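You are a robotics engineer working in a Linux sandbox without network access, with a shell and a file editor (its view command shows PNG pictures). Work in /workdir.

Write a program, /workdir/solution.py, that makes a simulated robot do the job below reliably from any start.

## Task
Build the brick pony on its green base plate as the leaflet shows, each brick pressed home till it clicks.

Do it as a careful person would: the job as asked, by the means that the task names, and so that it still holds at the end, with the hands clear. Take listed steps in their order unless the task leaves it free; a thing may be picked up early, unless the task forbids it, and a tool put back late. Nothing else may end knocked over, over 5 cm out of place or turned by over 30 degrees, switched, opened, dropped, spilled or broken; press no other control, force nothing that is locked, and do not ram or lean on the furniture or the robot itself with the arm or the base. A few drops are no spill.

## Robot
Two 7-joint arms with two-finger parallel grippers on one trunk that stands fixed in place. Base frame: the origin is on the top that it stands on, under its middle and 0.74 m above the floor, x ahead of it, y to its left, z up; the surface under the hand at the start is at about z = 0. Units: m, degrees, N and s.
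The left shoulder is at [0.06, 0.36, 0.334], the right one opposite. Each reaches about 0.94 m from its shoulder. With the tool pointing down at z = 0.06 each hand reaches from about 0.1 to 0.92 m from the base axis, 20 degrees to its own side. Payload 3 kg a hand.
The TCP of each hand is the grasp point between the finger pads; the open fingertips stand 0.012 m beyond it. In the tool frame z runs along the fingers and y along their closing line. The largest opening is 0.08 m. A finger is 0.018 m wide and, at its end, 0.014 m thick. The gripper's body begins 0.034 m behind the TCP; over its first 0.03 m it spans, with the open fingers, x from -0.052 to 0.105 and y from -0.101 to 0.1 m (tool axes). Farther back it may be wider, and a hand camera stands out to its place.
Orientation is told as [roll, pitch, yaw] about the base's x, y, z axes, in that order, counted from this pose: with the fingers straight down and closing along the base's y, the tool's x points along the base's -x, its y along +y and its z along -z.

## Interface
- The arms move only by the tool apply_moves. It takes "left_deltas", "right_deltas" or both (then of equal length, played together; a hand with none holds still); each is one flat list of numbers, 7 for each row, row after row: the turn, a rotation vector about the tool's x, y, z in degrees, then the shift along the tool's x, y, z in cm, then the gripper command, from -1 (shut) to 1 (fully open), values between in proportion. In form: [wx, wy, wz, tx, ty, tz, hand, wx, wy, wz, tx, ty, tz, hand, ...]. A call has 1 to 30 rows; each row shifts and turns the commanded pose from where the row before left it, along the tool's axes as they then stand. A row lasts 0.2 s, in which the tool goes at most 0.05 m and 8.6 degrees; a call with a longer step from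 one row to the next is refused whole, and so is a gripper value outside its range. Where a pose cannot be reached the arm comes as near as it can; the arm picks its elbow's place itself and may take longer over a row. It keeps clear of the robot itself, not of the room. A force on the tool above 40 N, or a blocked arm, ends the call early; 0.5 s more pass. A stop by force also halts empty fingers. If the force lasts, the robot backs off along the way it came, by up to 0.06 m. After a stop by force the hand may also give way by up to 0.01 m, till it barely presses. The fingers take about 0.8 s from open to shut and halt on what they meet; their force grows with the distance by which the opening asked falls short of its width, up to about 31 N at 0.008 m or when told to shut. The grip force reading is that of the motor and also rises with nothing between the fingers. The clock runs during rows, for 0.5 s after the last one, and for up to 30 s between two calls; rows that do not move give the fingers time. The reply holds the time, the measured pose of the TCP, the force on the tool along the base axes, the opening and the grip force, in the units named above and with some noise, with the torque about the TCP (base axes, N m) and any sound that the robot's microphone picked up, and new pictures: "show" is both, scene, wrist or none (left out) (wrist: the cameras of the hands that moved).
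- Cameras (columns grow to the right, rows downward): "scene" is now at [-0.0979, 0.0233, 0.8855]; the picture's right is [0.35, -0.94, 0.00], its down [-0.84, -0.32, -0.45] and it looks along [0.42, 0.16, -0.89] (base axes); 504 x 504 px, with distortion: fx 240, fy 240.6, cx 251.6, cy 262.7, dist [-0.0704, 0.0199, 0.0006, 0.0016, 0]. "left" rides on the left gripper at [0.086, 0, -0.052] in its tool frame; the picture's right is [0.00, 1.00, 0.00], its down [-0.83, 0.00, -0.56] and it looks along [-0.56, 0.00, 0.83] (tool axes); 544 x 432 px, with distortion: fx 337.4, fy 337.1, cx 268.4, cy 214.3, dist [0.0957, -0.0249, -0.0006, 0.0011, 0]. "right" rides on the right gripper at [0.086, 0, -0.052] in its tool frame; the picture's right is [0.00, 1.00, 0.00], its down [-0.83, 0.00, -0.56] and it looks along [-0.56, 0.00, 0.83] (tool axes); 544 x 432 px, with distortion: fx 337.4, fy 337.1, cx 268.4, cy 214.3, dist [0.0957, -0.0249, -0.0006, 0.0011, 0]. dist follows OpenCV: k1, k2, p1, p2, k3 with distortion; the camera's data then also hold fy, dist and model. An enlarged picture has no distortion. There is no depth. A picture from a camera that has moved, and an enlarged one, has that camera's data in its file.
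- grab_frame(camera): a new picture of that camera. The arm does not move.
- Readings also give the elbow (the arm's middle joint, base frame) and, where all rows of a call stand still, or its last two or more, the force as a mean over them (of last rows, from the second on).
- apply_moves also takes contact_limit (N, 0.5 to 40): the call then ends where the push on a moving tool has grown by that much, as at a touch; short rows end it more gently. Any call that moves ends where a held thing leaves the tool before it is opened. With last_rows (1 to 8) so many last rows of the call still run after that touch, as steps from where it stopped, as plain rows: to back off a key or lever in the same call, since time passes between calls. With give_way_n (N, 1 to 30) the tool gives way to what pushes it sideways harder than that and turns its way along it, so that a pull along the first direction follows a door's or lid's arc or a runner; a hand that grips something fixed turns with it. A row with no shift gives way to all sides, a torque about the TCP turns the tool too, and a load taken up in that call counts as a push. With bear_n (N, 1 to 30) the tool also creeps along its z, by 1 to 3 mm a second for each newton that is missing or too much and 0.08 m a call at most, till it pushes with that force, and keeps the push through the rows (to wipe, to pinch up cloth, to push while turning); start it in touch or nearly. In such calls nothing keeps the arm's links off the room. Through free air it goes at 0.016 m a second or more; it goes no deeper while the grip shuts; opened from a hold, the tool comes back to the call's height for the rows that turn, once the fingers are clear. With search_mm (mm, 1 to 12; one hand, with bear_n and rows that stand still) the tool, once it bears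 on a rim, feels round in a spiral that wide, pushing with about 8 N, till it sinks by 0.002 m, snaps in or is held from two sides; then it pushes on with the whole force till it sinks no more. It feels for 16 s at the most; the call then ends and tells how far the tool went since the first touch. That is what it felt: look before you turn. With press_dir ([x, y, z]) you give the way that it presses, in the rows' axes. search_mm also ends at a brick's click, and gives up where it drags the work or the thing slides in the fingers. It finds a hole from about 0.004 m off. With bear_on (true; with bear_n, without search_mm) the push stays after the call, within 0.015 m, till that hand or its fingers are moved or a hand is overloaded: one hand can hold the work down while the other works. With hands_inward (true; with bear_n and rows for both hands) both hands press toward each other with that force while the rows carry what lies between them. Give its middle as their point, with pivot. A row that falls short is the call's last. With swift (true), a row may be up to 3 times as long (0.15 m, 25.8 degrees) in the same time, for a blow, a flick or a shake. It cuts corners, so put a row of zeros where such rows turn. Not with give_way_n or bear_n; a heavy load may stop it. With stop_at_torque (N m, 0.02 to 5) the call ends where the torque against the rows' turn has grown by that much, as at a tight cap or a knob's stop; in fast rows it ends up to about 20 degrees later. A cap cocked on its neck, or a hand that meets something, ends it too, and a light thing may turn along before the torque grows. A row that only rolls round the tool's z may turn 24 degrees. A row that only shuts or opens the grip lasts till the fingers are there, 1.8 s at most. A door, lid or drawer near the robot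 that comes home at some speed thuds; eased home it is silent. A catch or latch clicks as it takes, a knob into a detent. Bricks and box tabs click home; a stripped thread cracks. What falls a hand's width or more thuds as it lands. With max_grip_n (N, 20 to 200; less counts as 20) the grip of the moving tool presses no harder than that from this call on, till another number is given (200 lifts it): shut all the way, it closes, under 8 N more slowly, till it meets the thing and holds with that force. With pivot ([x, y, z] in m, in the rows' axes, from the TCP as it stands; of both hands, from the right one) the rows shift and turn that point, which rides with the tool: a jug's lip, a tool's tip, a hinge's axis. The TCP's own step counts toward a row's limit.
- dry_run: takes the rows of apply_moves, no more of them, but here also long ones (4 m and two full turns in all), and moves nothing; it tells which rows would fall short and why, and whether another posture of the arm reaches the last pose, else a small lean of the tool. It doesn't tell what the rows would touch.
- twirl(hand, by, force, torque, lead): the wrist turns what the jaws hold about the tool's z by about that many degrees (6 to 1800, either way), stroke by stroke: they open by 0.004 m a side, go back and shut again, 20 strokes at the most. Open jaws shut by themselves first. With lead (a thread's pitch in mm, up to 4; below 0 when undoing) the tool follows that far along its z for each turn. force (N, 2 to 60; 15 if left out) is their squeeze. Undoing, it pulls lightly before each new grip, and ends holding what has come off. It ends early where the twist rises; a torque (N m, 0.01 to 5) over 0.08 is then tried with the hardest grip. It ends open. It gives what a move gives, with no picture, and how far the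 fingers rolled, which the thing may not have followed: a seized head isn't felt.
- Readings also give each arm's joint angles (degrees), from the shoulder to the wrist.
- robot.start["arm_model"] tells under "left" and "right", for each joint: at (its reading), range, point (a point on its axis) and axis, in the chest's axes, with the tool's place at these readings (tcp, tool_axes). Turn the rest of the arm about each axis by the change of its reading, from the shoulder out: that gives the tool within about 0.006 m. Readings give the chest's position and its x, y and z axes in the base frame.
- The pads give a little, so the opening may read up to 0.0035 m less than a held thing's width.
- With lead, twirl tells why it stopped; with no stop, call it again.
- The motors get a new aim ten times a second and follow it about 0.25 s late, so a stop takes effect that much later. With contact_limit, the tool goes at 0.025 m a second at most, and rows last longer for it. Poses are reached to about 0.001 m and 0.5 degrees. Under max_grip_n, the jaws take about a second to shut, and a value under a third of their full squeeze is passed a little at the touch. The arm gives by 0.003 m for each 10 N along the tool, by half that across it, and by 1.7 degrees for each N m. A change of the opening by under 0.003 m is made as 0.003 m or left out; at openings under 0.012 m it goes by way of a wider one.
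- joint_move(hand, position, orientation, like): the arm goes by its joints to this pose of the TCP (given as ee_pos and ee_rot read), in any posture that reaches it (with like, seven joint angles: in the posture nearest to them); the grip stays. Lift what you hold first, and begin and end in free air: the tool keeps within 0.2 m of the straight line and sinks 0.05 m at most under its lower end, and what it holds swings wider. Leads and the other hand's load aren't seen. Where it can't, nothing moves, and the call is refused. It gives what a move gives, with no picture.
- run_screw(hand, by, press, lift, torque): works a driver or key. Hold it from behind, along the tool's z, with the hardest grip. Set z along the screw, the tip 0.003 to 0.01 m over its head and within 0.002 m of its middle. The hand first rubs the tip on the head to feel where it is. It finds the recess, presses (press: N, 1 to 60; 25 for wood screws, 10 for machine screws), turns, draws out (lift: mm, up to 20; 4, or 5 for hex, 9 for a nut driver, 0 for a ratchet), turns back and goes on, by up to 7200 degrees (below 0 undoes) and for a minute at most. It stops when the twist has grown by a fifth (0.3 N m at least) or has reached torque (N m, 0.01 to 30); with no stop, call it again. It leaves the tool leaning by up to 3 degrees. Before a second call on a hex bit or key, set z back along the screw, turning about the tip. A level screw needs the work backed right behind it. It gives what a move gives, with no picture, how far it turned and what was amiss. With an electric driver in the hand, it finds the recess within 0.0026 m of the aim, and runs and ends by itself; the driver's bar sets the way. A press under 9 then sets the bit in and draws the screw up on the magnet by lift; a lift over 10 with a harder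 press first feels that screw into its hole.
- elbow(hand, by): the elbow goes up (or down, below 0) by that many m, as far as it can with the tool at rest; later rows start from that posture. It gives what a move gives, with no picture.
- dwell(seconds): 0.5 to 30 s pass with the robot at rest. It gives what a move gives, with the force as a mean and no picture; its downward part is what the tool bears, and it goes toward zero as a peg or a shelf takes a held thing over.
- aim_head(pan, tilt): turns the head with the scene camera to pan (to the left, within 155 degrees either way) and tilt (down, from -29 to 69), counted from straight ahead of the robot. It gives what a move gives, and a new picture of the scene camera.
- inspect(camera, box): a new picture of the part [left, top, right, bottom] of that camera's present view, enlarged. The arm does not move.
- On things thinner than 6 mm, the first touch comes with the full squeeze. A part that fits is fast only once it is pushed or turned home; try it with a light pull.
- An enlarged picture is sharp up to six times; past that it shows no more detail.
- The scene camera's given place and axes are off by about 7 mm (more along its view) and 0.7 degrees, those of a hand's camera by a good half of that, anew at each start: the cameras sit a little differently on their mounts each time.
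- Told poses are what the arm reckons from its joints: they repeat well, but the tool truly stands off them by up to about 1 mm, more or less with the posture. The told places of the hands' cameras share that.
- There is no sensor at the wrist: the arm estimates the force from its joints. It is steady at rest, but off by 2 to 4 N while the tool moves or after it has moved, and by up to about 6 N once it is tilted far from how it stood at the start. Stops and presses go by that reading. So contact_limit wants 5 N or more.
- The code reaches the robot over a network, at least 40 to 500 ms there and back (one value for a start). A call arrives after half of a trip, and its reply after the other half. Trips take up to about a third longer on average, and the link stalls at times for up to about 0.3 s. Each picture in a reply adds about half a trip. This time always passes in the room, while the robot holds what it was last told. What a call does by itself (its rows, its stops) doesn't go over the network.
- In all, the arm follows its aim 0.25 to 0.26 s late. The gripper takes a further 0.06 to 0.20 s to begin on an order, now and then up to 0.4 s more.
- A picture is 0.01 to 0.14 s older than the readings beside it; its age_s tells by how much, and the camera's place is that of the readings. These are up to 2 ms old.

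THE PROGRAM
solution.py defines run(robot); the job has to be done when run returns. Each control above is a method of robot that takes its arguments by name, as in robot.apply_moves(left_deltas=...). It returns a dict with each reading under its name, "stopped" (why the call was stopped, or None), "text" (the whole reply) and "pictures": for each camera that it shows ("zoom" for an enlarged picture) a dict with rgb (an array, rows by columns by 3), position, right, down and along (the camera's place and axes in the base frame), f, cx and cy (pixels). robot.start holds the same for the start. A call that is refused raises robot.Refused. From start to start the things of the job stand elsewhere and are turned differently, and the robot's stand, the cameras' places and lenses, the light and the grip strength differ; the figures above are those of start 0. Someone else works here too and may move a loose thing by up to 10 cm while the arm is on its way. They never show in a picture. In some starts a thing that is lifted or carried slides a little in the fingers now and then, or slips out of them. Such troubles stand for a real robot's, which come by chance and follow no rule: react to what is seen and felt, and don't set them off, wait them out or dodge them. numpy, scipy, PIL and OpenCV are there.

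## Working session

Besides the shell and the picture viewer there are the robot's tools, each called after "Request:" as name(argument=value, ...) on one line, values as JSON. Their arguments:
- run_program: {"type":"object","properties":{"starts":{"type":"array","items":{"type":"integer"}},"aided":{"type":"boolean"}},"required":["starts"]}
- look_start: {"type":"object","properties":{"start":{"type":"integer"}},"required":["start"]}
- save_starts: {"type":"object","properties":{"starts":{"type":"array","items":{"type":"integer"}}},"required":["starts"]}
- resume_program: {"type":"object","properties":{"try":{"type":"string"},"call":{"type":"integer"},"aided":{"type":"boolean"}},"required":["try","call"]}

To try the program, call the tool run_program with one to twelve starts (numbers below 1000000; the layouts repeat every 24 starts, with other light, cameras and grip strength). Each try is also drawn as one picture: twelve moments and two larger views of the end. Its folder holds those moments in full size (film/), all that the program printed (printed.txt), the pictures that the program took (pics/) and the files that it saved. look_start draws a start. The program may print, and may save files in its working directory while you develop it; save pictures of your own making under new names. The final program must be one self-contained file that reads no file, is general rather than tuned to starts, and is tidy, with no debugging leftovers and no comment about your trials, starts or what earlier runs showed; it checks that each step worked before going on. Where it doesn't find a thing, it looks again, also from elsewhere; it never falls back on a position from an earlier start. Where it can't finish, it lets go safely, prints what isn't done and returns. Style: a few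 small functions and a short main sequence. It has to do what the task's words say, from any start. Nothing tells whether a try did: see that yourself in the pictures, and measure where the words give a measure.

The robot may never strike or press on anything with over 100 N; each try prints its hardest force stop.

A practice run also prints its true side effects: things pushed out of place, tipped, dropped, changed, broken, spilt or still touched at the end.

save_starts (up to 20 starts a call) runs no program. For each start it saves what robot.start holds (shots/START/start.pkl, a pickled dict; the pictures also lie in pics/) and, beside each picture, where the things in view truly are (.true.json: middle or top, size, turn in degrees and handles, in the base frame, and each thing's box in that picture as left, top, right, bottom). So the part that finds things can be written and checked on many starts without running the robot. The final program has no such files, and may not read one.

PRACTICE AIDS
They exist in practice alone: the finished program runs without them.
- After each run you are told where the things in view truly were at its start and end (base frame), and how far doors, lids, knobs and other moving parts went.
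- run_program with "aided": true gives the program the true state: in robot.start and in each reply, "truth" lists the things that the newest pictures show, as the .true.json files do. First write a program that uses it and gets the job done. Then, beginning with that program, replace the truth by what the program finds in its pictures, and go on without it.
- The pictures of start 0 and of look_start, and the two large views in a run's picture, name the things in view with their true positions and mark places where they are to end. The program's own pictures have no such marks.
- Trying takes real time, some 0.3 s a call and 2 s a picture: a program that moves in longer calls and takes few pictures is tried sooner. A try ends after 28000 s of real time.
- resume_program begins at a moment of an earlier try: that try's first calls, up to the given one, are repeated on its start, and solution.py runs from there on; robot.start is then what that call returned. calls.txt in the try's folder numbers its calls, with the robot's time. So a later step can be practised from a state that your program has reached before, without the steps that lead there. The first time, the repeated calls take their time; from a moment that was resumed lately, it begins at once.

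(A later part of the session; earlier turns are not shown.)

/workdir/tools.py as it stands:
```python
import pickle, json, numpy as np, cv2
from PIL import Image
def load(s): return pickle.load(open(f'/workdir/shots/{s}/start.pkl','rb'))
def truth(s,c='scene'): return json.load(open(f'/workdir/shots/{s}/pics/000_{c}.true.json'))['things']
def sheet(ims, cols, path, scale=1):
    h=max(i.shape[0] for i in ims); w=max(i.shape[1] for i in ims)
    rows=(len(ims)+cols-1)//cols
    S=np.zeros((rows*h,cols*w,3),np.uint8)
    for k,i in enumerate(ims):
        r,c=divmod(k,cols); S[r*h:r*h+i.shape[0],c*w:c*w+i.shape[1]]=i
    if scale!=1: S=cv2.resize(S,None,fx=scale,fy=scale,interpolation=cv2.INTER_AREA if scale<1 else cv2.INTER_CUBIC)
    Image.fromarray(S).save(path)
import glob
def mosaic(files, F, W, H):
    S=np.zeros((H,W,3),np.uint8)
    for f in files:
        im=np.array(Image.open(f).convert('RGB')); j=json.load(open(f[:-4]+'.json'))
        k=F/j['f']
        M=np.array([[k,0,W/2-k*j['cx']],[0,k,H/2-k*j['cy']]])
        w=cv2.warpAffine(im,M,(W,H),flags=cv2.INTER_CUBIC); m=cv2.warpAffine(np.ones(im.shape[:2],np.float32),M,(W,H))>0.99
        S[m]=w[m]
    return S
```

Request:
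run_program(starts=[57,61,62,40,43,68,46,47])

```text
start 57: the program ran to its end; ended at 1116 s after 650 calls; force stops 0; side effects: none; picture: runs/033_start57/film.png
truly, at the start (base frame, m): green base plate middle [0.303, -0.113, 0.005], turned -180.0 degrees; orange round brick middle [0.437, -0.08, 0.012], turned 155.0 degrees; red round brick middle [0.461, 0.188, 0.012], turned -93.0 degrees; brown two-by-two brick middle [0.191, 0.07, 0.012], turned -124.0 degrees; brown two-by-two brick middle [0.262, 0.108, 0.012], turned -150.0 degrees; white two-by-two brick middle [0.08, -0.107, 0.012], turned 59.0 degrees; white two-by-two brick middle [0.294, -0.257, 0.012], turned -123.0 degrees; white two-by-six brick middle [0.353, -0.478, 0.012], turned -1.0 degrees; white two-by-three brick middle [0.108, -0.039, 0.012], turned 16.0 degrees; blue two-by-two brick middle [0.438, -0.243, 0.012], turned 152.0 degrees; white two-by-two brick middle [0.479, -0.143, 0.012], turned 24.0 degrees; pink two-by-two sloped brick middle [0.218, 0.224, 0.012], turned -153.0 degrees; yellow two-by-two building tile middle [0.226, -0.231, 0.003], turned 37.0 degrees; white two-by-two brick middle [0.395, 0.178, 0.012], turned -110.0 degrees; white two-by-three brick middle [0.331, 0.036, 0.012], turned 72.0 degrees; pink two-by-two sloped brick middle [0.131, 0.16, 0.012], turned 143.0 degrees
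truly, at the end (base frame, m): green base plate middle [0.297, -0.113, 0.005], turned -180.0 degrees; orange round brick middle [0.361, -0.144, 0.018], turned -180.0 degrees; red round brick middle [0.233, -0.081, 0.018], turned -90.0 degrees; brown two-by-two brick middle [0.265, -0.113, 0.018], turned -180.0 degrees; white two-by-two brick middle [0.329, -0.112, 0.095], turned -90.0 degrees; white two-by-two brick middle [0.329, -0.112, 0.076], turned -90.0 degrees; white two-by-six brick middle [0.297, -0.112, 0.057], turned 0.0 degrees; white two-by-three brick middle [0.337, -0.112, 0.114], turned 0.0 degrees; blue two-by-two brick middle [0.297, -0.112, 0.076], turned -180.0 degrees; pink two-by-two sloped brick middle [0.313, -0.112, 0.133], turned -180.0 degrees; yellow two-by-two building tile middle [0.297, -0.112, 0.086], turned 1.0 degrees; white two-by-three brick middle [0.257, -0.113, 0.076], turned 0.0 degrees; pink two-by-two sloped brick middle [0.233, -0.113, 0.095], turned -179.0 degrees; white two-by-two sloped brick middle [0.361, -0.112, 0.133], turned 0.0 degrees; pink two-by-two building plate middle [0.329, -0.112, 0.146], turned 90.0 degrees; white round brick middle [0.338, -0.12, 0.159], turned 82.0 degrees
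rue h 0.23 [-0.02 -0.   -0.01 -0.01  0.01  0.01  0.02  0.01  0.02]
[107 1062] piece [-1.27 -1.21  0.   -0.   -0.   -0.17] 0.68
[107 1062] colours {'white': 0.15}
[107 1066] grip 0.015 [-0.07  0.67 -0.   -0.   -0.3   0.06] [-1.3   0.65  0.23]
[107 1068] fly right [ 335.88 -101.96  197.2     0.      0.     90.41] trials 92 lack 0.0000 True h 0.11 [ 0.08 -0.08  0.12 -0.    0.19  0.04  0.02 -0.03  0.08]
[108 1080] held [-0.34 -0.    0.55 -0.    0.03 -0.  ] 0.79
[108 1080] plate [0.3  0.02 0.26 0.14 0.14 0.04] 0.75 near [-0.01  0.01  0.02] 0.73
[109 1083] plate [ 0.3   0.04  0.34  0.1   0.05 -0.02] 0.77 near [-0.    0.02 -0.02] 0.75
[109 1086]   miss 1 [0.48 0.32 0.33] 0.00 [-0.01  0.13] [-0.9  1.   1. ]
[109 1087]   push [ 0.58 -0.32  2.27 -0.01  0.23 -0.22] [-0.5  0.3  1.2]
[109 1088]   push [ 0.68 -0.29  2.27  0.09  0.23 -0.22] [-0.2 -0.1  2.6]
[109 1088]   push [ 0.68 -0.42  1.37 -0.01  0.23 -0.22] [-0.3 -0.3  3.3]
[109 1089] told ['heard: click']
[109 1089]   push [ 0.82  0.01  0.37  0.09  0.13 -0.22] [-1.3 -1.   6.4]
[109 1090] seen 0 [-1.3  0.6  3.9]
[110 1097] plate seen [ 297.46 -112.11    0.46   -0.03    0.07    0.35] 0.7411283346675295 0.4410631916794633
[110 1116] elbow 0.037 [-31.3 -47.2 -35.3] [-56.3 -39.2 -15.8] [-75.19 -37.32   0.  ] [-0.04  0.22  0.2 ] 1.3
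done 20 0 ................................................................................................................................................................................................................................................................................................................................................................................................................................................................................................................................................................................................................................................................................................................................................................................................................................................................................................................................................................................................................................................................................................................................................................................................................................................

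start 61: the program ran to its end; ended at 1531 s after 722 calls; force stops 0; side effects: none; picture: runs/033_start61/film.png
truly, at the start (base frame, m): green base plate middle [0.411, -0.062, 0.005], turned -46.0 degrees; orange round brick middle [0.362, 0.267, 0.012], turned -21.0 degrees; red round brick middle [0.148, 0.176, 0.012], turned 162.0 degrees; brown two-by-two brick middle [0.51, 0.331, 0.012], turned 162.0 degrees; brown two-by-two brick middle [0.284, 0.379, 0.012], turned 120.0 degrees; white two-by-two brick middle [0.243, 0.04, 0.012], turned -158.0 degrees; white two-by-two brick middle [0.45, -0.32, 0.012], turned 33.0 degrees; white two-by-six brick middle [0.118, -0.187, 0.012], turned -42.0 degrees; blue two-by-two brick middle [0.259, -0.394, 0.012], turned -39.0 degrees; white two-by-two brick middle [0.374, 0.094, 0.012], turned 8.0 degrees; pink two-by-two sloped brick middle [0.34, 0.191, 0.012], turned 143.0 degrees; yellow two-by-two building tile middle [0.275, -0.044, 0.003], turned -107.0 degrees; white two-by-two brick middle [0.21, 0.114, 0.012], turned 164.0 degrees; white two-by-three brick middle [0.147, 0.066, 0.012], turned -180.0 degrees; pink two-by-two sloped brick middle [0.189, 0.285, 0.012], turned 165.0 degrees; white one-by-two brick middle [0.3, 0.13, 0.012], turned -101.0 degrees
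truly, at the end (base frame, m): green base plate middle [0.411, -0.062, 0.005], turned -48.0 degrees; orange round brick middle [0.392, 0.007, 0.018], turned -48.0 degrees; red round brick middle [0.431, -0.131, 0.018], turned 132.0 degrees; brown two-by-two brick middle [0.433, -0.085, 0.018], turned 132.0 degrees; brown two-by-two brick middle [0.39, -0.038, 0.018], turned 43.0 degrees; white two-by-two brick middle [0.433, -0.085, 0.037], turned -138.0 degrees; white two-by-two brick middle [0.39, -0.038, 0.076], turned 42.0 degrees; white two-by-six brick middle [0.411, -0.062, 0.057], turned -48.0 degrees; white two-by-three brick middle [0.385, -0.032, 0.114], turned 132.0 degrees; blue two-by-two brick middle [0.411, -0.062, 0.076], turned -138.0 degrees; white two-by-two brick middle [0.39, -0.038, 0.037], turned -48.0 degrees; pink two-by-two sloped brick middle [0.454, -0.109, 0.095], turned -48.0 degrees; yellow two-by-two building tile middle [0.411, -0.062, 0.087], turned -138.0 degrees; white two-by-two brick middle [0.39, -0.038, 0.095], turned 132.0 degrees; white two-by-three brick middle [0.438, -0.091, 0.076], turned 132.0 degrees; pink two-by-two sloped brick middle [0.401, -0.05, 0.133], turned -48.0 degrees
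 1469] grip 0.0148 [ 0.27  0.49  0.2   0.1   0.   -0.02] [ 0.71 -1.27 -1.06]
[117 1477] swung? [ 0.97  0.13 -0.2  -0.06  1.17 -0.04] 0.67 0.64
[117 1477] held [ 0.55  0.06  0.05 -0.02  0.1  -0.  ] 0.64
[117 1477] plate [-0.68 -1.45  0.66  0.3   0.28 -0.35] 0.72 near [-0.01 -0.04  0.06] 0.69
[118 1482] plate [ 0.05  0.01  0.72  0.4   0.23 -0.02] 0.74 near [-0.03 -0.12  0.05] 0.69
[118 1487]   miss 2 [ 0.48 -0.13 -0.28] -0.00 [-0.09 -0.31] [-0.3 -1.  -2.1]
[118 1488]   push [-0.11 -0.72  3.19 -0.09 -0.31  0.13] [0.4 0.2 1.8]
[118 1489]   push [-0.11 -0.73  2.79 -0.09 -0.31  0.13] [-0.1 -0.6  3.4]
[118 1490]   push [-0.32 -0.67  1.99 -0.09 -0.31  0.13] [-0.2 -0.7  4.5]
[118 1492]   push [-0.39 -0.61  0.99 -0.09 -0.31  0.13] [ 0.3 -0.4  4.4]
[118 1493]   push [-0.39 -0.62  0.49 -0.09 -0.31  0.13] [ 0.7 -0.6  4.3]
[118 1494] told ['heard: click']
[118 1494]   push [-0.23 -0.9  -0.31 -0.09 -0.31  0.13] [ 0.4 -0.4  5.5]
[118 1496] seen 0 [-0.1 -1.4  3.3]
[120 1509] plate seen [412.79 -62.32   0.39   0.03   0.27 131.96] 0.6178378288287695 0.36006974345846066
[120 1528] short [-1.13 -2.59 -1.31  0.3   0.1  -0.3 ] [ 0.89 -1.3  -1.23] [-41. -42. -28. 146. -19.  74.  18.]
[120 1530] elbow 0.019 [-41.4 -42.5 -28. ] [-57.6 -38.5 -14.9] [-75.18 -37.34   0.  ] [ 0.08  0.29 -0.  ] 1.5
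done 20 0 ................................................................................................................................................................................................................................................................................................................................................................................................................................................................................................................................................................................................................................................................................................................................................................................................................................................................................................................................................................................................................................................................................................................................................................................................................................................

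start 62: the program ran to its end; ended at 1767 s after 984 calls; force stops 1, the hardest at 40 N; side effects: none; picture: runs/033_start62/film.png
truly, at the start (base frame, m): green base plate middle [0.411, -0.223, 0.005], turned -84.0 degrees; orange round brick middle [0.466, 0.057, 0.012], turned 126.0 degrees; red round brick middle [0.447, 0.241, 0.012], turned 18.0 degrees; brown two-by-two brick middle [0.291, 0.18, 0.012], turned -125.0 degrees; brown two-by-two brick middle [0.319, 0.296, 0.012], turned -156.0 degrees; white two-by-two brick middle [0.307, -0.305, 0.012], turned -105.0 degrees; white two-by-two brick middle [0.264, -0.129, 0.012], turned -155.0 degrees; white two-by-six brick middle [0.303, 0.017, 0.012], turned 36.0 degrees; white two-by-three brick middle [0.481, 0.144, 0.012], turned -74.0 degrees; blue two-by-two brick middle [0.301, -0.436, 0.012], turned -50.0 degrees; white two-by-two brick middle [0.184, 0.155, 0.012], turned 1.0 degrees; pink two-by-two sloped brick middle [0.361, 0.158, 0.012], turned 37.0 degrees; yellow two-by-two building tile middle [0.444, -0.07, 0.003], turned -104.0 degrees; white two-by-two brick middle [0.375, 0.4, 0.012], turned -75.0 degrees; white two-by-three brick middle [0.208, 0.086, 0.012], turned 131.0 degrees; pink two-by-two sloped brick middle [0.215, 0.35, 0.012], turned -107.0 degrees
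truly, at the end (base frame, m): green base plate middle [0.406, -0.22, 0.005], turned -83.0 degrees; orange round brick middle [0.43, -0.153, 0.018], turned 97.0 degrees; red round brick middle [0.382, -0.288, 0.018], turned 7.0 degrees; brown two-by-two brick middle [0.41, -0.252, 0.018], turned -173.0 degrees; brown two-by-two brick middle [0.402, -0.189, 0.018], turned 97.0 degrees; white two-by-two brick middle [0.403, -0.189, 0.095], turned -173.0 degrees; white two-by-two brick middle [0.41, -0.252, 0.037], turned -173.0 degrees; white two-by-six brick middle [0.406, -0.22, 0.057], turned -83.0 degrees; white two-by-three brick middle [0.402, -0.181, 0.114], turned -83.0 degrees; blue two-by-two brick middle [0.406, -0.22, 0.076], turned 7.0 degrees; white two-by-two brick middle [0.402, -0.189, 0.037], turned 7.0 degrees; pink two-by-two sloped brick middle [0.414, -0.284, 0.095], turned -83.0 degrees; yellow two-by-two building tile middle [0.406, -0.22, 0.087], turned -173.0 degrees; white two-by-two brick middle [0.403, -0.189, 0.076], turned -173.0 degrees; white two-by-three brick middle [0.411, -0.26, 0.076], turned 97.0 degrees; pink two-by-two sloped brick middle [0.405, -0.205, 0.133], turned -83.0 degrees
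38] 0.77
[155 1707] colours {'white': 0.15}
[155 1712] grip 0.0149 [-0.04  0.44 -0.7  -0.1  -0.    0.14] [-0.71 -0.5   0.14]
[156 1718] swung? [ 0.92 -0.17 -0.2  -0.01  1.77 -0.03] 0.62 0.57
[156 1718] held [ 0.18 -0.01  0.37 -0.02  0.09  0.  ] 0.57
[156 1718] plate [ 2.17 -4.33  0.81 -0.18 -0.22 -0.23] 0.77 near [-0.06 -0.04  0.12] 0.73
[157 1722] plate [-0.03  0.44  0.73 -0.12 -0.28 -0.02] 0.77 near [-0.08  0.03  0.08] 0.74
[157 1725]   miss 1 [-0.05  0.02  0.47] 0.00 [-0.05 -0.11] [-1.4  0.1 -0.2]
[157 1726]   push [ 0.25 -0.55  4.83 -0.25 -0.11 -0.05] [-1.1 -0.2  8.3]
[158 1728] plate [ 0.46 -0.18  0.63 -0.08 -0.3  -0.28] 0.78 near [-0.07 -0.09  0.1 ] 0.75
[158 1732]   miss 2 [ 0.38 -0.31  0.4 ] -0.00 [ 0.01 -0.11] [-0.8 -0.7 -0.3]
[158 1733]   push [ 0.35 -0.57  2.2   0.01 -0.11  0.21] [-0.6 -0.1  2.1]
[158 1734]   push [ 0.35 -0.57  2.1   0.01 -0.11  0.21] [-1.  -0.3  3.4]
[158 1735]   push [ 0.24 -0.55  0.6   0.01 -0.11  0.21] [-1.  -0.4  4.2]
[158 1736]   push [ 0.35 -0.47 -0.4   0.01 -0.11  0.21] [-0.9 -0.2  4.3]
[158 1737] told ['heard: click']
[158 1737]   push [ 0.3  -0.57 -0.8   0.01 -0.01  0.22] [-1.1 -0.2  5.9]
[158 1738] seen 0 [-1.4 -0.8  4. ]
[159 1751] plate seen [ 404.63 -222.38    1.17    0.86    0.27   96.95] 0.7621366810749679 0.4239839303820471
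done 20 0 ................................................................................................................................................................................................................................................................................................................................................................................................................................................................................................................................................................................................................................................................................................................................................................................................................................................................................................................................................................................................................................................................................................................................................................................................................................................

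start 40: the program ran to its end; ended at 1787 s after 813 calls; force stops 0; side effects: none; picture: runs/033_start40/film.png
truly, at the start (base frame, m): green base plate middle [0.314, -0.114, 0.005], turned -82.0 degrees; orange round brick middle [0.47, -0.204, 0.012], turned 34.0 degrees; red round brick middle [0.26, 0.098, 0.012], turned -68.0 degrees; brown two-by-two brick middle [0.214, 0.226, 0.012], turned -159.0 degrees; brown two-by-two brick middle [0.191, 0.149, 0.012], turned -52.0 degrees; white two-by-two brick middle [0.327, -0.471, 0.012], turned -123.0 degrees; white two-by-two brick middle [0.312, -0.302, 0.012], turned 111.0 degrees; white two-by-six brick middle [0.158, -0.149, 0.012], turned -30.0 degrees; white two-by-three brick middle [0.422, -0.082, 0.012], turned 31.0 degrees; blue two-by-two brick middle [0.381, -0.281, 0.012], turned -48.0 degrees; white two-by-two brick middle [0.396, 0.228, 0.012], turned 64.0 degrees; pink two-by-two sloped brick middle [0.442, 0.051, 0.012], turned -116.0 degrees; yellow two-by-two building tile middle [0.491, -0.548, 0.003], turned -159.0 degrees; white two-by-two brick middle [0.274, 0.288, 0.012], turned 135.0 degrees; white two-by-three brick middle [0.281, 0.016, 0.012], turned 112.0 degrees; pink two-by-two sloped brick middle [0.402, 0.115, 0.012], turned -5.0 degrees
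truly, at the end (base frame, m): green base plate middle [0.311, -0.112, 0.005], turned -82.0 degrees; orange round brick middle [0.333, -0.044, 0.018], turned 9.0 degrees; red round brick middle [0.289, -0.18, 0.018], turned -82.0 degrees; brown two-by-two brick middle [0.306, -0.08, 0.018], turned -82.0 degrees; brown two-by-two brick middle [0.316, -0.143, 0.018], turned -82.0 degrees; white two-by-two brick middle [0.306, -0.08, 0.037], turned 8.0 degrees; white two-by-two brick middle [0.307, -0.08, 0.076], turned 8.0 degrees; white two-by-six brick middle [0.311, -0.112, 0.057], turned -82.0 degrees; white two-by-three brick middle [0.306, -0.072, 0.114], turned -82.0 degrees; blue two-by-two brick middle [0.311, -0.112, 0.076], turned -82.0 degrees; white two-by-two brick middle [0.316, -0.143, 0.037], turned 8.0 degrees; pink two-by-two sloped brick middle [0.309, -0.096, 0.134], turned -81.0 degrees; yellow two-by-two building tile middle [0.311, -0.112, 0.086], turned -82.0 degrees; white two-by-two brick middle [0.307, -0.08, 0.095], turned -82.0 degrees; white two-by-three brick middle [0.317, -0.151, 0.076], turned 98.0 degrees; pink two-by-two sloped brick middle [0.321, -0.175, 0.095], turned -81.0 degrees
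] [-75.2  -37.34  -0.01] [0.15 0.17 0.2 ] 1.8
[136 1725] piece [-0.75  0.32  0.   -0.   -0.   -1.66] 0.73
[136 1725] colours {'white': 0.24}
[136 1731] grip 0.0144 [-0.    0.1  -0.3  -0.1  -0.    0.08] [-0.68  0.19  2.78]
[137 1738] swung? [ 0.8  -0.01  0.13  0.02  1.12  0.02] 0.61 0.60
[137 1738] held [ 0.33  0.07  0.47  0.02  0.06 -0.  ] 0.60
[137 1738] plate [-0.28 -1.23  0.6   0.11  0.27  0.01] 0.77 near [ 0.02 -0.08  0.05] 0.78
[138 1743] plate [0.1  0.03 0.75 0.01 0.27 0.02] 0.79 near [ 0.01 -0.04  0.04] 0.74
[138 1746]   miss 1 [-0.19  0.37  0.48] 0.00 [-0.09  0.3 ] [-1.7  0.3  2.6]
[138 1747]   push [ 0.1   0.1   2.72 -0.09  0.4  -0.3 ] [-0.2  0.   2. ]
[138 1749]   push [ 0.07  0.07  2.52 -0.19  0.5  -0.31] [-0.3 -0.8  2.5]
[138 1750]   push [ 0.12  0.06  0.42 -0.19  0.4  -0.31] [-0.1  2.6  2.2]
[138 1752] told ['heard: click']
[138 1752]   push [ 0.19  0.08 -0.08 -0.09  0.5  -0.3 ] [-1.6  2.1  5. ]
[138 1753] seen 0 [-1.7  3.8  4.7]
[139 1762] plate seen [ 310.71 -110.63    1.07    0.26   -0.21   98.44] 0.7153915949468727 0.4043503552868174
[139 1784] short [ 0.69 -2.29  2.91 -0.1  -0.4  -0.2 ] [-0.02  3.22  2.13] [-40. -43. -30. 146. -21.  75.  19.]
[139 1787] elbow 0.023 [-39.6 -43.6 -29.2] [-59.5 -38.5 -13.1] [-75.12 -37.32   0.01] [ 0.17 -0.26  0.  ] 1.7
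done 20 0 ................................................................................................................................................................................................................................................................................................................................................................................................................................................................................................................................................................................................................................................................................................................................................................................................................................................................................................................................................................................................................................................................................................................................................................................................................................................

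start 43: the program ran to its end; ended at 1547 s after 726 calls; force stops 0; side effects: none; picture: runs/033_start43/film.png
truly, at the start (base frame, m): green base plate middle [0.299, -0.103, 0.005], turned -90.0 degrees; orange round brick middle [0.457, 0.101, 0.012], turned 178.0 degrees; red round brick middle [0.459, -0.121, 0.012], turned -166.0 degrees; brown two-by-two brick middle [0.471, 0.259, 0.012], turned -98.0 degrees; brown two-by-two brick middle [0.353, 0.146, 0.012], turned -10.0 degrees; white two-by-two brick middle [0.265, -0.503, 0.012], turned -139.0 degrees; white two-by-two brick middle [0.444, -0.264, 0.012], turned -159.0 degrees; white two-by-six brick middle [0.265, -0.241, 0.012], turned -140.0 degrees; white two-by-three brick middle [0.279, 0.25, 0.012], turned 142.0 degrees; blue two-by-two brick middle [0.213, -0.109, 0.012], turned 141.0 degrees; white two-by-two brick middle [0.391, -0.182, 0.012], turned -143.0 degrees; pink two-by-two sloped brick middle [0.08, 0.099, 0.012], turned 170.0 degrees; yellow two-by-two building tile middle [0.121, -0.071, 0.003], turned -163.0 degrees; white two-by-two brick middle [0.176, 0.157, 0.012], turned -49.0 degrees; white two-by-three brick middle [0.408, 0.016, 0.012], turned 179.0 degrees; pink two-by-two sloped brick middle [0.309, 0.052, 0.012], turned 13.0 degrees
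truly, at the end (base frame, m): green base plate middle [0.295, -0.101, 0.005], turned -91.0 degrees; orange round brick middle [0.329, -0.038, 0.018], turned 179.0 degrees; red round brick middle [0.262, -0.164, 0.018], turned 179.0 degrees; brown two-by-two brick middle [0.296, -0.069, 0.018], turned 179.0 degrees; brown two-by-two brick middle [0.295, -0.133, 0.018], turned -91.0 degrees; white two-by-two brick middle [0.296, -0.069, 0.095], turned -1.0 degrees; white two-by-two brick middle [0.296, -0.069, 0.037], turned 179.0 degrees; white two-by-six brick middle [0.295, -0.101, 0.057], turned -91.0 degrees; white two-by-three brick middle [0.297, -0.061, 0.114], turned 88.0 degrees; blue two-by-two brick middle [0.296, -0.101, 0.076], turned 88.0 degrees; white two-by-two brick middle [0.295, -0.133, 0.037], turned 179.0 degrees; pink two-by-two sloped brick middle [0.296, -0.085, 0.133], turned -92.0 degrees; yellow two-by-two building tile middle [0.296, -0.101, 0.087], turned 178.0 degrees; white two-by-two brick middle [0.296, -0.069, 0.076], turned -91.0 degrees; white two-by-three brick middle [0.295, -0.141, 0.076], turned 89.0 degrees; pink two-by-two sloped brick middle [0.294, -0.166, 0.095], turned -92.0 degrees
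iece [-0.96 -0.41  0.    0.   -0.   -1.63] 0.80
[116 1482] colours {'white': 0.24}
[116 1488] grip 0.0148 [ 0.37  0.09  0.1  -0.2  -0.    0.27] [1.19 1.29 0.67]
[117 1495] swung? [ 0.88  0.06 -0.   -0.02  1.26  0.02] 0.61 0.52
[117 1495] held [ 0.25 -0.05  0.44 -0.04  0.12 -0.  ] 0.52
[117 1495] plate [ 1.13  1.01  0.43  0.57  0.24 -0.36] 0.79 near [ 0.07 -0.07 -0.04] 0.77
[118 1500] plate [0.17 0.   0.61 0.58 0.17 0.04] 0.81 near [ 0.15 -0.02  0.04] 0.76
[118 1505]   miss 2 [-0.52 -0.12  0.21] -0.00 [ 0.02 -0.1 ] [0.9 0.8 0.8]
[118 1506]   push [-0.11  0.6   2.59  0.02 -0.11 -0.06] [-0.4 -0.1  1.6]
[118 1508]   push [-0.11  0.6   2.59  0.02 -0.11 -0.06] [-0.7  0.7  3.3]
[118 1509]   push [ 0.1   0.5   1.49  0.02 -0.11 -0.06] [-1.3  0.7  3.9]
[118 1510]   push [ 0.1   0.59  0.59  0.02 -0.11 -0.06] [-1.3  0.4  4.2]
[118 1512] told ['heard: click']
[118 1512]   push [ 0.11  0.48  0.09  0.02 -0.11 -0.06] [-1.7  1.3  5.4]
[118 1513] seen 0 [-0.4  1.4  4.1]
[118 1523] elbow 0.012 [17.3 22.8 51.1] [30.8 18.2 35.5] [63.1  15.08  0.01] [-0.   -0.22  0.  ] 1.5
[119 1523] plate seen [ 293.02 -100.44    1.03    0.59   -0.14   88.39] 0.7641167877271803 0.45456954945642924
[119 1547] elbow 0.018 [-42.1 -42.1 -27.3] [-58.6 -38.2 -13.9] [-75.11 -37.34   0.01] [ 0.03 -0.1  -0.1 ] 1.5
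done 20 0 ................................................................................................................................................................................................................................................................................................................................................................................................................................................................................................................................................................................................................................................................................................................................................................................................................................................................................................................................................................................................................................................................................................................................................................................................................................................

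start 68: the program ran to its end; ended at 1485 s after 748 calls; force stops 0; side effects: none; picture: runs/033_start68/film.png
truly, at the start (base frame, m): green base plate middle [0.296, -0.01, 0.005], turned 114.0 degrees; orange round brick middle [0.41, -0.141, 0.012], turned -18.0 degrees; red round brick middle [0.585, 0.221, 0.012], turned 155.0 degrees; brown two-by-two brick middle [0.314, 0.28, 0.012], turned 45.0 degrees; brown two-by-two brick middle [0.294, 0.386, 0.012], turned 7.0 degrees; white two-by-two brick middle [0.216, -0.185, 0.012], turned -61.0 degrees; white two-by-two brick middle [0.218, -0.476, 0.012], turned 57.0 degrees; white two-by-six brick middle [0.383, -0.428, 0.012], turned -51.0 degrees; white two-by-three brick middle [0.147, 0.057, 0.012], turned -145.0 degrees; blue two-by-two brick middle [0.295, -0.357, 0.012], turned 62.0 degrees; white two-by-two brick middle [0.394, 0.184, 0.012], turned 47.0 degrees; yellow two-by-two building tile middle [0.225, -0.295, 0.003], turned 83.0 degrees; white two-by-two brick middle [0.174, 0.251, 0.012], turned 120.0 degrees; white two-by-three brick middle [0.542, 0.169, 0.012], turned -1.0 degrees; pink two-by-two sloped brick middle [0.164, 0.127, 0.012], turned -66.0 degrees; white one-by-two brick middle [0.266, 0.209, 0.012], turned 12.0 degrees
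truly, at the end (base frame, m): green base plate middle [0.296, -0.014, 0.005], turned 113.0 degrees; orange round brick middle [0.3, 0.057, 0.018], turned 23.0 degrees; red round brick middle [0.292, -0.086, 0.018], turned 113.0 degrees; brown two-by-two brick middle [0.283, 0.015, 0.018], turned 23.0 degrees; white two-by-two brick middle [0.283, 0.015, 0.037], turned -67.0 degrees; white two-by-six brick middle [0.296, -0.014, 0.057], turned 113.0 degrees; white two-by-three brick middle [0.28, 0.023, 0.114], turned 113.0 degrees; blue two-by-two brick middle [0.296, -0.014, 0.076], turned 23.0 degrees; pink two-by-two sloped brick middle [0.29, 0.001, 0.133], turned -67.0 degrees; yellow two-by-two building tile middle [0.296, -0.014, 0.086], turned 113.0 degrees; white two-by-three brick middle [0.312, -0.051, 0.076], turned 113.0 degrees; pink two-by-two sloped brick middle [0.321, -0.073, 0.095], turned -67.0 degrees; white one-by-two brick middle [0.281, 0.023, 0.133], turned 24.0 degrees; white two-by-two sloped brick middle [0.271, 0.045, 0.133], turned 113.0 degrees; pink two-by-two building plate middle [0.284, 0.016, 0.146], turned 113.0 degrees; white round brick middle [0.273, 0.02, 0.159], turned 163.0 degrees
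8 -1.31 -0.   -0.   -0.    0.62] 0.77
[124 1430] colours {'white': 0.25}
[124 1435] grip 0.015 [ 0.15  0.37 -0.3   0.2   0.2   0.25] [-1.16  0.18  0.81]
[125 1442] swung? [ 1.05 -0.07 -0.78 -0.02  0.24 -0.02] 0.65 0.64
[125 1442] held [ 0.95 -0.06 -0.7  -0.03  0.02 -0.  ] 0.64
[125 1442] plate [-0.46  0.26 -0.08  0.21  0.15 -0.01] 0.77 near [0.05 0.   0.02] 0.75
[126 1447] plate [-0.27  0.16  0.17  0.22  0.2  -0.01] 0.79 near [ 0.06 -0.01 -0.  ] 0.74
[126 1450]   miss 1 [-0.26 -0.11  0.01] -0.00 [0.1  0.06] [-0.8  0.8 -1.8]
[126 1451]   push [ 0.22 -0.49  2.29  0.1   0.06  0.27] [-0.3  0.1  1. ]
[126 1452]   push [ 0.22 -0.49  2.29  0.1   0.06  0.27] [-0.6 -0.7  3.2]
[126 1453]   push [ 0.23 -0.72  1.49  0.1   0.06  0.27] [-0.7 -1.   3.6]
[126 1454]   push [ 0.18 -0.37  0.19  0.1   0.06  0.27] [-0.2 -1.2  3.7]
[126 1455] told ['heard: click']
[126 1455]   push [ 0.27 -0.41 -0.21  0.1   0.06  0.27] [ 0.  -1.2  5.3]
[126 1456] seen 0 [-0.7 -0.4  3.5]
[127 1465] plate seen [294.89 -14.77   0.47   0.39   0.13 113.41] 0.7724796506393672 0.4116653862505385
[127 1483] short [ 1.58  2.48  2.6  -0.1  -0.2   0.  ] [ 0.31  0.69 -0.98] [-41. -43. -29. 146. -20.  74.  18.]
[127 1485] elbow 0.020 [-40.7 -42.8 -28.5] [-55.7 -38.8 -16.4] [-75.19 -37.35  -0.01] [ 0.32  0.43 -0.4 ] 1.3
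done 20 0 ................................................................................................................................................................................................................................................................................................................................................................................................................................................................................................................................................................................................................................................................................................................................................................................................................................................................................................................................................................................................................................................................................................................................................................................................................................................

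start 46: the program ran to its end; ended at 1077 s after 647 calls; force stops 0; side effects: none; picture: runs/033_start46/film.png
truly, at the start (base frame, m): green base plate middle [0.403, 0.004, 0.005], turned 43.0 degrees; orange round brick middle [0.198, -0.002, 0.012], turned 92.0 degrees; red round brick middle [0.574, 0.247, 0.012], turned -17.0 degrees; brown two-by-two brick middle [0.405, 0.472, 0.012], turned -92.0 degrees; brown two-by-two brick middle [0.526, 0.387, 0.012], turned -57.0 degrees; white two-by-two brick middle [0.405, -0.207, 0.012], turned -97.0 degrees; white two-by-two brick middle [0.448, -0.125, 0.012], turned 41.0 degrees; white two-by-six brick middle [0.265, -0.036, 0.012], turned 71.0 degrees; white two-by-three brick middle [0.461, 0.159, 0.012], turned -92.0 degrees; blue two-by-two brick middle [0.281, -0.213, 0.012], turned 66.0 degrees; white two-by-two brick middle [0.324, 0.165, 0.012], turned -140.0 degrees; pink two-by-two sloped brick middle [0.167, -0.077, 0.012], turned -95.0 degrees; yellow two-by-two building tile middle [0.211, 0.171, 0.003], turned -93.0 degrees; white two-by-two brick middle [0.197, 0.354, 0.012], turned 154.0 degrees; white two-by-three brick middle [0.474, 0.253, 0.012], turned -54.0 degrees; pink two-by-two sloped brick middle [0.134, 0.174, 0.012], turned -70.0 degrees
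truly, at the end (base frame, m): green base plate middle [0.406, 0.005, 0.005], turned 42.0 degrees; orange round brick middle [0.475, 0.024, 0.018], turned 132.0 degrees; red round brick middle [0.337, -0.014, 0.018], turned -138.0 degrees; white two-by-six brick middle [0.406, 0.005, 0.057], turned 42.0 degrees; blue two-by-two brick middle [0.406, 0.005, 0.076], turned 42.0 degrees; pink two-by-two sloped brick middle [0.419, 0.015, 0.134], turned -138.0 degrees; yellow two-by-two building tile middle [0.406, 0.005, 0.086], turned -138.0 degrees; white two-by-three brick middle [0.376, -0.022, 0.076], turned -138.0 degrees; pink two-by-two sloped brick middle [0.359, -0.038, 0.095], turned -138.0 degrees; white two-by-two sloped brick middle [0.454, 0.047, 0.133], turned 42.0 degrees; pink two-by-two building plate middle [0.431, 0.026, 0.146], turned -48.0 degrees; white round brick middle [0.431, 0.037, 0.159], turned -83.0 degrees; white round brick middle [0.442, 0.025, 0.159], turned -75.0 degrees
   0.   -53.73] hold [  0.   0.  18.   0.   0. -90.]
[103 1019] piece [ 0.06 -0.72  0.    0.   -0.   -1.06] 0.75
[103 1019] colours {'white': 0.25}
[103 1024] grip 0.015 [ 0.   -0.09 -0.2  -0.2  -0.1  -0.1 ] [-2.7   0.47 -0.63]
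[104 1029] swung? [ 1.28  0.02 -0.44 -0.04  1.37 -0.02] 0.50 0.48
[104 1029] held [ 0.71 -0.01 -0.06 -0.01  0.08 -0.  ] 0.48
[104 1029] plate [-0.03 -0.21  0.21  0.7   0.23 -0.28] 0.75 near [ 0.03 -0.16  0.15] 0.72
[105 1034] plate [-0.07  0.06  0.11  0.66  0.2  -0.08] 0.77 near [ 0.05 -0.18  0.11] 0.74
[105 1037]   miss 1 [-0.34 -0.03  0.59] -0.00 [ 0.18 -0.06] [-0.5  0.2 -0.2]
[105 1038]   push [ 0.21 -0.52  2.61  0.18 -0.06  0.34] [0.7 0.6 3.5]
[105 1039]   push [ 0.48 -0.24  1.91  0.18 -0.06  0.34] [-0.1  0.8  3.7]
[105 1040]   push [ 0.28 -0.33  0.91  0.18 -0.06  0.34] [0.1 1.3 3.4]
[105 1041] told ['heard: click']
[105 1041]   push [ 0.31 -0.34  0.11  0.18 -0.16  0.34] [-0.1  1.   3.7]
[105 1042] seen 0 [-0.7  1.2  3.6]
[106 1047] plate seen [ 585.37 -150.97   -0.32   -0.86    0.34   90.28] 0.14294012460675845 0.1512814047655255
[107 1058] plate seen [405.46   4.32   0.79   0.1    0.42  41.84] 0.7289539673347594 0.4778254098177382
[107 1077] elbow 0.010 [-51.1 -40.2 -20.3] [-61.5 -38.4 -11.7] [-75.14 -37.33   0.  ] [-0.03  0.1  -0.2 ] 1.1
done 20 0 ................................................................................................................................................................................................................................................................................................................................................................................................................................................................................................................................................................................................................................................................................................................................................................................................................................................................................................................................................................................................................................................................................................................................................................................................................................................

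start 47: the program ran to its end; ended at 2836 s after 1206 calls; force stops 0; side effects: none; picture: runs/033_start47/film.png
truly, at the start (base frame, m): green base plate middle [0.35, -0.075, 0.005], turned -108.0 degrees; orange round brick middle [0.075, 0.185, 0.012], turned 116.0 degrees; brown two-by-two brick middle [0.422, 0.206, 0.012], turned -39.0 degrees; brown two-by-two brick middle [0.298, 0.358, 0.012], turned 109.0 degrees; white two-by-two brick middle [0.1, -0.114, 0.012], turned -147.0 degrees; white two-by-two brick middle [0.369, -0.358, 0.012], turned -139.0 degrees; white two-by-six brick middle [0.478, -0.26, 0.012], turned -176.0 degrees; white two-by-three brick middle [0.276, 0.234, 0.012], turned -58.0 degrees; blue two-by-two brick middle [0.365, -0.283, 0.012], turned -179.0 degrees; white two-by-two brick middle [0.102, 0.009, 0.012], turned 3.0 degrees; pink two-by-two sloped brick middle [0.478, 0.024, 0.012], turned 66.0 degrees; yellow two-by-two building tile middle [0.231, -0.235, 0.003], turned 160.0 degrees; white two-by-two brick middle [0.371, 0.143, 0.012], turned -56.0 degrees; white two-by-three brick middle [0.296, 0.07, 0.012], turned -122.0 degrees; pink two-by-two sloped brick middle [0.452, 0.377, 0.012], turned -152.0 degrees; white one-by-two brick middle [0.223, 0.16, 0.012], turned -47.0 degrees
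truly, at the end (base frame, m): green base plate middle [0.35, -0.075, 0.005], turned -108.0 degrees; orange round brick middle [0.075, 0.185, 0.012], turned 116.0 degrees; red round brick middle [0.3, -0.126, 0.018], turned 162.0 degrees; brown two-by-two brick middle [0.422, 0.206, 0.012], turned -39.0 degrees; brown two-by-two brick middle [0.298, 0.358, 0.012], turned 109.0 degrees; white two-by-two brick middle [0.1, -0.114, 0.012], turned -147.0 degrees; white two-by-two brick middle [0.369, -0.358, 0.012], turned -139.0 degrees; white two-by-six brick middle [0.478, -0.26, 0.012], turned -176.0 degrees; white two-by-three brick middle [0.276, 0.234, 0.012], turned -58.0 degrees; blue two-by-two brick middle [0.365, -0.283, 0.012], turned -179.0 degrees; white two-by-two brick middle [0.102, 0.009, 0.012], turned 3.0 degrees; pink two-by-two sloped brick middle [0.478, 0.024, 0.012], turned 66.0 degrees; yellow two-by-two building tile middle [0.231, -0.235, 0.003], turned 160.0 degrees; white two-by-two brick middle [0.371, 0.143, 0.012], turned -56.0 degrees; white two-by-three brick middle [0.296, 0.07, 0.012], turned -122.0 degrees; pink two-by-two sloped brick middle [0.452, 0.377, 0.012], turned -152.0 degrees
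', 'round'): 1}
[314 2705] missing {('orange', 'round'): 1}
[315 2713] missing {('orange', 'round'): 1}
[315 2713]   found orange round 0 [ 76.11 185.57  -0.    -0.     0.    26.62] 35
[316 2723]   confirmed []
[317 2730] missing {('orange', 'round'): 1}
[318 2736] missing {('orange', 'round'): 1}
[318 2742] elbow 0.009 [-51.9 -39.8 -19.4] [-59.2 -38.5 -13.5] [-75.2  -37.37   0.  ] [0.12 0.34 0.1 ] 1.1
[318 2752] elbow 0.009 [ 10.2 -18.6  47.4] [ 19.1 -16.1  38.8] [ 59.   -12.59   0.  ] [ 0.07  0.   -0.07] 1.1
[319 2752] missing {('orange', 'round'): 1}
[320 2760] missing {('orange', 'round'): 1}
[321 2766] missing {('orange', 'round'): 1}
[322 2774] missing {('orange', 'round'): 1}
[323 2779] missing {('orange', 'round'): 1}
[323 2791] elbow 0.011 [ 27.5 -20.   48.3] [ 38.2 -17.1  35.7] [ 75.26 -14.03  -6.03] [-0.11 -0.   -0.09] 1.2
[329 2821] fish orange round 6 1 [111.1 124.1  50.  111.1 124.1  50. ] 0
[329 2821] === step 1 orange round
[329 2821] TROUBLE no orange round is to be seen
Not done: the last 19 pieces, because no orange round is to be seen
[329 2834] short [ 0.29  2.71  2.11  0.2  -0.3   0.2 ] [-0.1  -1.92  0.41] [-20. -54. -43. 144. -34.  83.  32.]
[329 2836] elbow 0.067 [-19.8 -54.  -42.8] [-57.3 -38.8 -15.1] [-75.19 -37.32   0.  ] [0.2  0.36 0.1 ] 1.7
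done 1 0 ................................................................................................................................................................................................................................................................................................................................................................................................................................................................................................................................................................................................................................................................................................................................................................................................................................................................................................................................................................................................................................................................................................................................................................................................................................................
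```

```bash
cd /workdir; cut -c1-200 runs/033_start47/printed.txt | grep -v "elbow\|missing" | head -50
```

```text
[1 18] LEAFLET [547.    45.     0.     0.     0.     3.75]
[6 47] pads left [(array([ -1.08,   0.79, -13.24,   0.09,   0.  ,  -0.07]), 0.71), (array([-1.66, -0.64,  2.57,  0.02, -0.01, -0.01]), 0.83), (array([-1.78, -0.53,  2.52,  0.07, -0.01, -0.04]), 0.91),
[6 47] plate seen [350.32 -75.67  -0.47  -0.28   0.03  72.07] 0.7665919525769989 0.7661996578945944
[11 93] pads right [(array([-3.53,  0.57, -3.78, -0.05, -0.01,  0.03]), 0.92), (array([-3.55,  0.59, -3.8 , -0.07, -0.  ,  0.05]), 0.92), (array([-3.51,  0.66, -3.85, -0.08, -0.01,  0.06]), 0.82), (ar
[12 111] plate seen [350.98 -75.21   0.51  -0.45  -0.11  71.98] 0.891809699074228 0.8920639562417374
[18 168]   found orange round 0 [ 76.01 184.88   0.    -0.    -0.    26.36] 30
[19 179]   confirmed []
[37 328]   found orange round 0 [ 75.92 184.37   0.    -0.    -0.    26.3 ] 23
[38 342]   confirmed []
[45 397]   found orange round 0 [ 76.43 185.33  -0.    -0.     0.    26.75] 34
[46 407]   confirmed []
[53 464] loose 19 [('white', '2x6', 136), ('white', '2x3', 92), ('white', '2x3', 89), ('brown', '2x2', 73), ('brown', '2x2', 71), ('white', '2x2', 69), ('blue', '2x2', 68), ('white', '2x2', 62), ('whi
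[53 464] LEAFLET [531.    54.     0.     0.     0.     2.25]
[53 464] === step 0 red round
[54 464] pick red round 0 left [182.21 526.5   18.    -0.    38.    23.66] hold [ 0.  0. 18.  0. 38.  0.]
[55 509] piece [ 0.57 -0.31  0.   -0.    0.   -0.22] 0.85
[55 509] colours {'red': 0.93, 'orange': 0.0}
[55 514] grip 0.0308 [ 0.61 -0.22 -0.16 -0.1   0.    0.12] [-0.23 -0.5   0.21]
[55 516] set down [200.16  59.65  17.5   -0.    38.   -65.01] piece [200.    60.     0.     0.     0.   -65.01]
[55 533] === step 0 red round
[56 533] pick red round 0 left [200.    60.    18.     0.     0.   -65.01] hold [  0.   0.  18.   0.   0. 180.]
[57 537] piece [-0.56 -0.61 -0.   -0.    0.   -0.23] 0.82
[57 537] colours {'red': 0.9, 'orange': 0.0}
[57 542] grip 0.0304 [-0.13 -0.15 -0.5  -0.    0.1   0.13] [-1.51 -1.03  0.72]
[58 548] held [-0.29  0.01  0.21 -0.    0.03 -0.05] 0.76
[58 548] plate [-0.58  0.18  0.15 -0.11  0.09  0.14] 0.88 near [-0.    0.02 -0.01] 0.87
[59 551] plate [ 0.17  0.2   0.12 -0.11  0.07  0.03] 0.81 near [-0.01 -0.    0.03] 0.78
[59 552]   miss 1 [0.28 0.36 0.04] -0.17 [0.18 0.27] [-0.3  0.9  1. ]
[59 553]   push [-0.24  0.08  3.26  0.08  0.37  0.17] [ 0.6 -1.   3.1]
[59 554]   push [-0.14  0.11  3.26  0.08  0.37  0.07] [ 0.  -0.4  7.2]
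[59 556]   push [-0.33  0.34  2.56 -0.02  0.37  0.07] [-0.9  1.4 10.9]
[59 556]   push [-0.11  0.31  1.16 -0.02  0.37  0.07] [-0.7  0.6  9.5]
[59 558] told ['heard: click']
[59 558]   push [-0.36  0.57  0.06  0.08  0.27  0.07] [-0.6  1.3 11.9]
[59 559] seen 0 [ 0.1 -0.4  5.9]
[59 561] === step 1 orange round
[59 561] TROUBLE no orange round is to be seen
[63 583] plate seen [350.04 -74.81   0.23  -0.16   0.15  72.23] 0.8851053268815547 0.7579819491042883
[69 622] fish orange round 6 0 0 0
[83 752] short [ 0.77  3.32  1.22  0.12 -0.1   0.24] [-2.   -1.56  0.72] [ 10.  17.  47. 111.  -8.  95.   9.]
[85 763]   found orange round 0 [ 75.93 185.14   0.    -0.    -0.    26.25] 30
[86 774]   confirmed []
[104 924]   found orange round 0 [ 75.88 184.63   0.    -0.    -0.    26.4 ] 30
[105 937]   confirmed []
[112 992]   found orange round 0 [ 76.34 185.27  -0.    -0.     0.    26.6 ] 38
[113 1002]   confirmed []
[126 1099] fish orange round 6 0 0 0
[126 1099] === step 1 orange round
[126 1099] TROUBLE no orange round is to be seen
[130 1128] plate seen [350.64 -74.47   0.4   -0.47  -0.07  72.2 ] 0.8840029627767966 0.7800858853021182
```

```bash
cd /workdir && for s in 57 61 62 40 43 68 46; do echo "== $s"; grep -n "TROUBLE\|pop\|stopped\|again\|fish\|LEAFLET\|surplus\|missing\|Not done\|Perhaps" runs/033_start$s/printed.txt | cut -c1-170 | head -30; done; cat show.py
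```

```text
== 57
3:[1 17] LEAFLET [ 543. -167.    0.    0.    0.    0.]
9:[12 106] LEAFLET [ 541.   -167.      0.      0.      0.      0.75]
14:[14 143] TROUBLE the red piece is not where it was
15:[16 150] missing {('red', 'round'): 1}
217:[66 632] told ['heard: pop']
233:[67 648] again brown 2x2 [-32.    0.    6.4] 10 1
== 61
2:[1 18] LEAFLET [518.  -50.    0.    0.    0.    1.5]
8:[12 128] LEAFLET [529.   -59.     0.     0.     0.     2.25]
175:[52 623] told ['stopped in row 14 (right hand): the held thing left the tool; the commanded pose is now the measured one']
176:[52 623] TROUBLE the piece has slipped out of the fingers
177:[54 633] missing {('blue', '2x2'): 1}
192:[60 720] missing {('blue', '2x2'): 1}
250:[77 885] told ['heard: pop']
== 62
3:[1 17] LEAFLET [532.   -38.     0.     0.     0.    -0.75]
10:[12 114] LEAFLET [531.  -35.    0.    0.    0.   -1.5]
15:[14 154] TROUBLE the red piece is not where it was
16:[16 162] missing {('red', 'round'): 1}
17:[17 173] missing {('red', 'round'): 1}
19:[24 218] fish red round 6 0 0 0
20:[25 226] missing {('red', 'round'): 1}
21:[26 233] missing {('red', 'round'): 1}
22:[27 242] missing {('red', 'round'): 1}
23:[28 250] missing {('red', 'round'): 1}
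25:[29 258] missing {('red', 'round'): 1}
27:[30 269] missing {('red', 'round'): 1}
191:[68 664] told ['stopped in row 2 (right hand): the force on the tool passed its limit at 40 N (the readings are from after the stop); the commanded pose is now the me
383:[115 1178] TROUBLE the pink piece is not where it was
384:[117 1192] missing {('pink', 'slope'): 1}
447:[130 1338] told ['heard: pop']
449:[131 1339] TROUBLE the piece did not click
475:[138 1428] again brown 2x2 [19.2  0.   6.4] 11 1
480:[138 1459] again pink slope [ 16.    0.  121.6] 11 1
484:[138 1488] again white 1x2 [ 40.    0.  121.6] 11 1
== 40
3:[1 19] LEAFLET [531.   -50.     0.     0.     0.     2.25]
9:[12 127] LEAFLET [522. -47.   0.   0.   0.   3.]
14:[14 181] TROUBLE the red piece is not where it was
15:[16 191] missing {('red', 'round'): 1}
74:[32 359] TROUBLE the brown piece is not where it was
75:[34 374] missing {('brown', '2x2'): 1}
205:[66 788] told ['heard: thud', 'stopped in row 5 (left hand): the held thing left the tool; the commanded pose is now the measured one']
206:[66 788] TROUBLE the piece has slipped out of the fingers
207:[68 797] missing {('white', '2x2'): 1}
217:[72 853] told ['stopped in row 9 (left hand): the held thing left the tool; the commanded pose is now the measured one']
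218:[72 853] TROUBLE the piece has slipped out of the fingers
219:[74 862] missing {('white', '2x2'): 1}
248:[84 953] told ['heard: pop']
259:[84 967] again brown 2x2 [-32.    0.    6.4] 11 1
367:[110 1341] missing {('pink', 'slope'): 1}
== 43
3:[1 21] LEAFLET [ 541.   -108.      0.      0.      0.      2.25]
10:[12 126] LEAFLET [ 525.   -110.      0.      0.      0.      3.75]
384:[104 1341] TROUBLE the white piece is not where it was
385:[106 1352] missing {('white', 'peg'): 1}
== 68
3:[1 18] LEAFLET [ 488.   -174.      0.      0.      0.      9.75]
10:[12 111] LEAFLET [ 479.   -176.      0.      0.      0.      9.75]
79:[29 357] TROUBLE the brown piece is not where it was
80:[31 365] missing {('brown', '2x2'): 1}
81:[32 369] missing {('brown', '2x2'): 1}
84:[39 418] fish brown 2x2 6 0 0 0
85:[40 425] missing {('brown', '2x2'): 1}
== 46
2:[1 17] LEAFLET [536.  -18.    0.    0.    0.    1.5]
9:[12 112] LEAFLET [536.   -21.     0.     0.     0.     0.75]
207:[59 561] told ['heard: click, pop']
214:[59 569] again brown 2x2 [-32.    0.    6.4] 12 1
import sys, pickle, numpy as np
from tools import sheet
d=sys.argv[1]; ims=[pickle.load(open(f'runs/{d}/k{int(k):03d}.pkl','rb'))['picture']['rgb'] for k in sys.argv[2:]]
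sheet(ims,min(3,len(ims)),'v/show.png')
```

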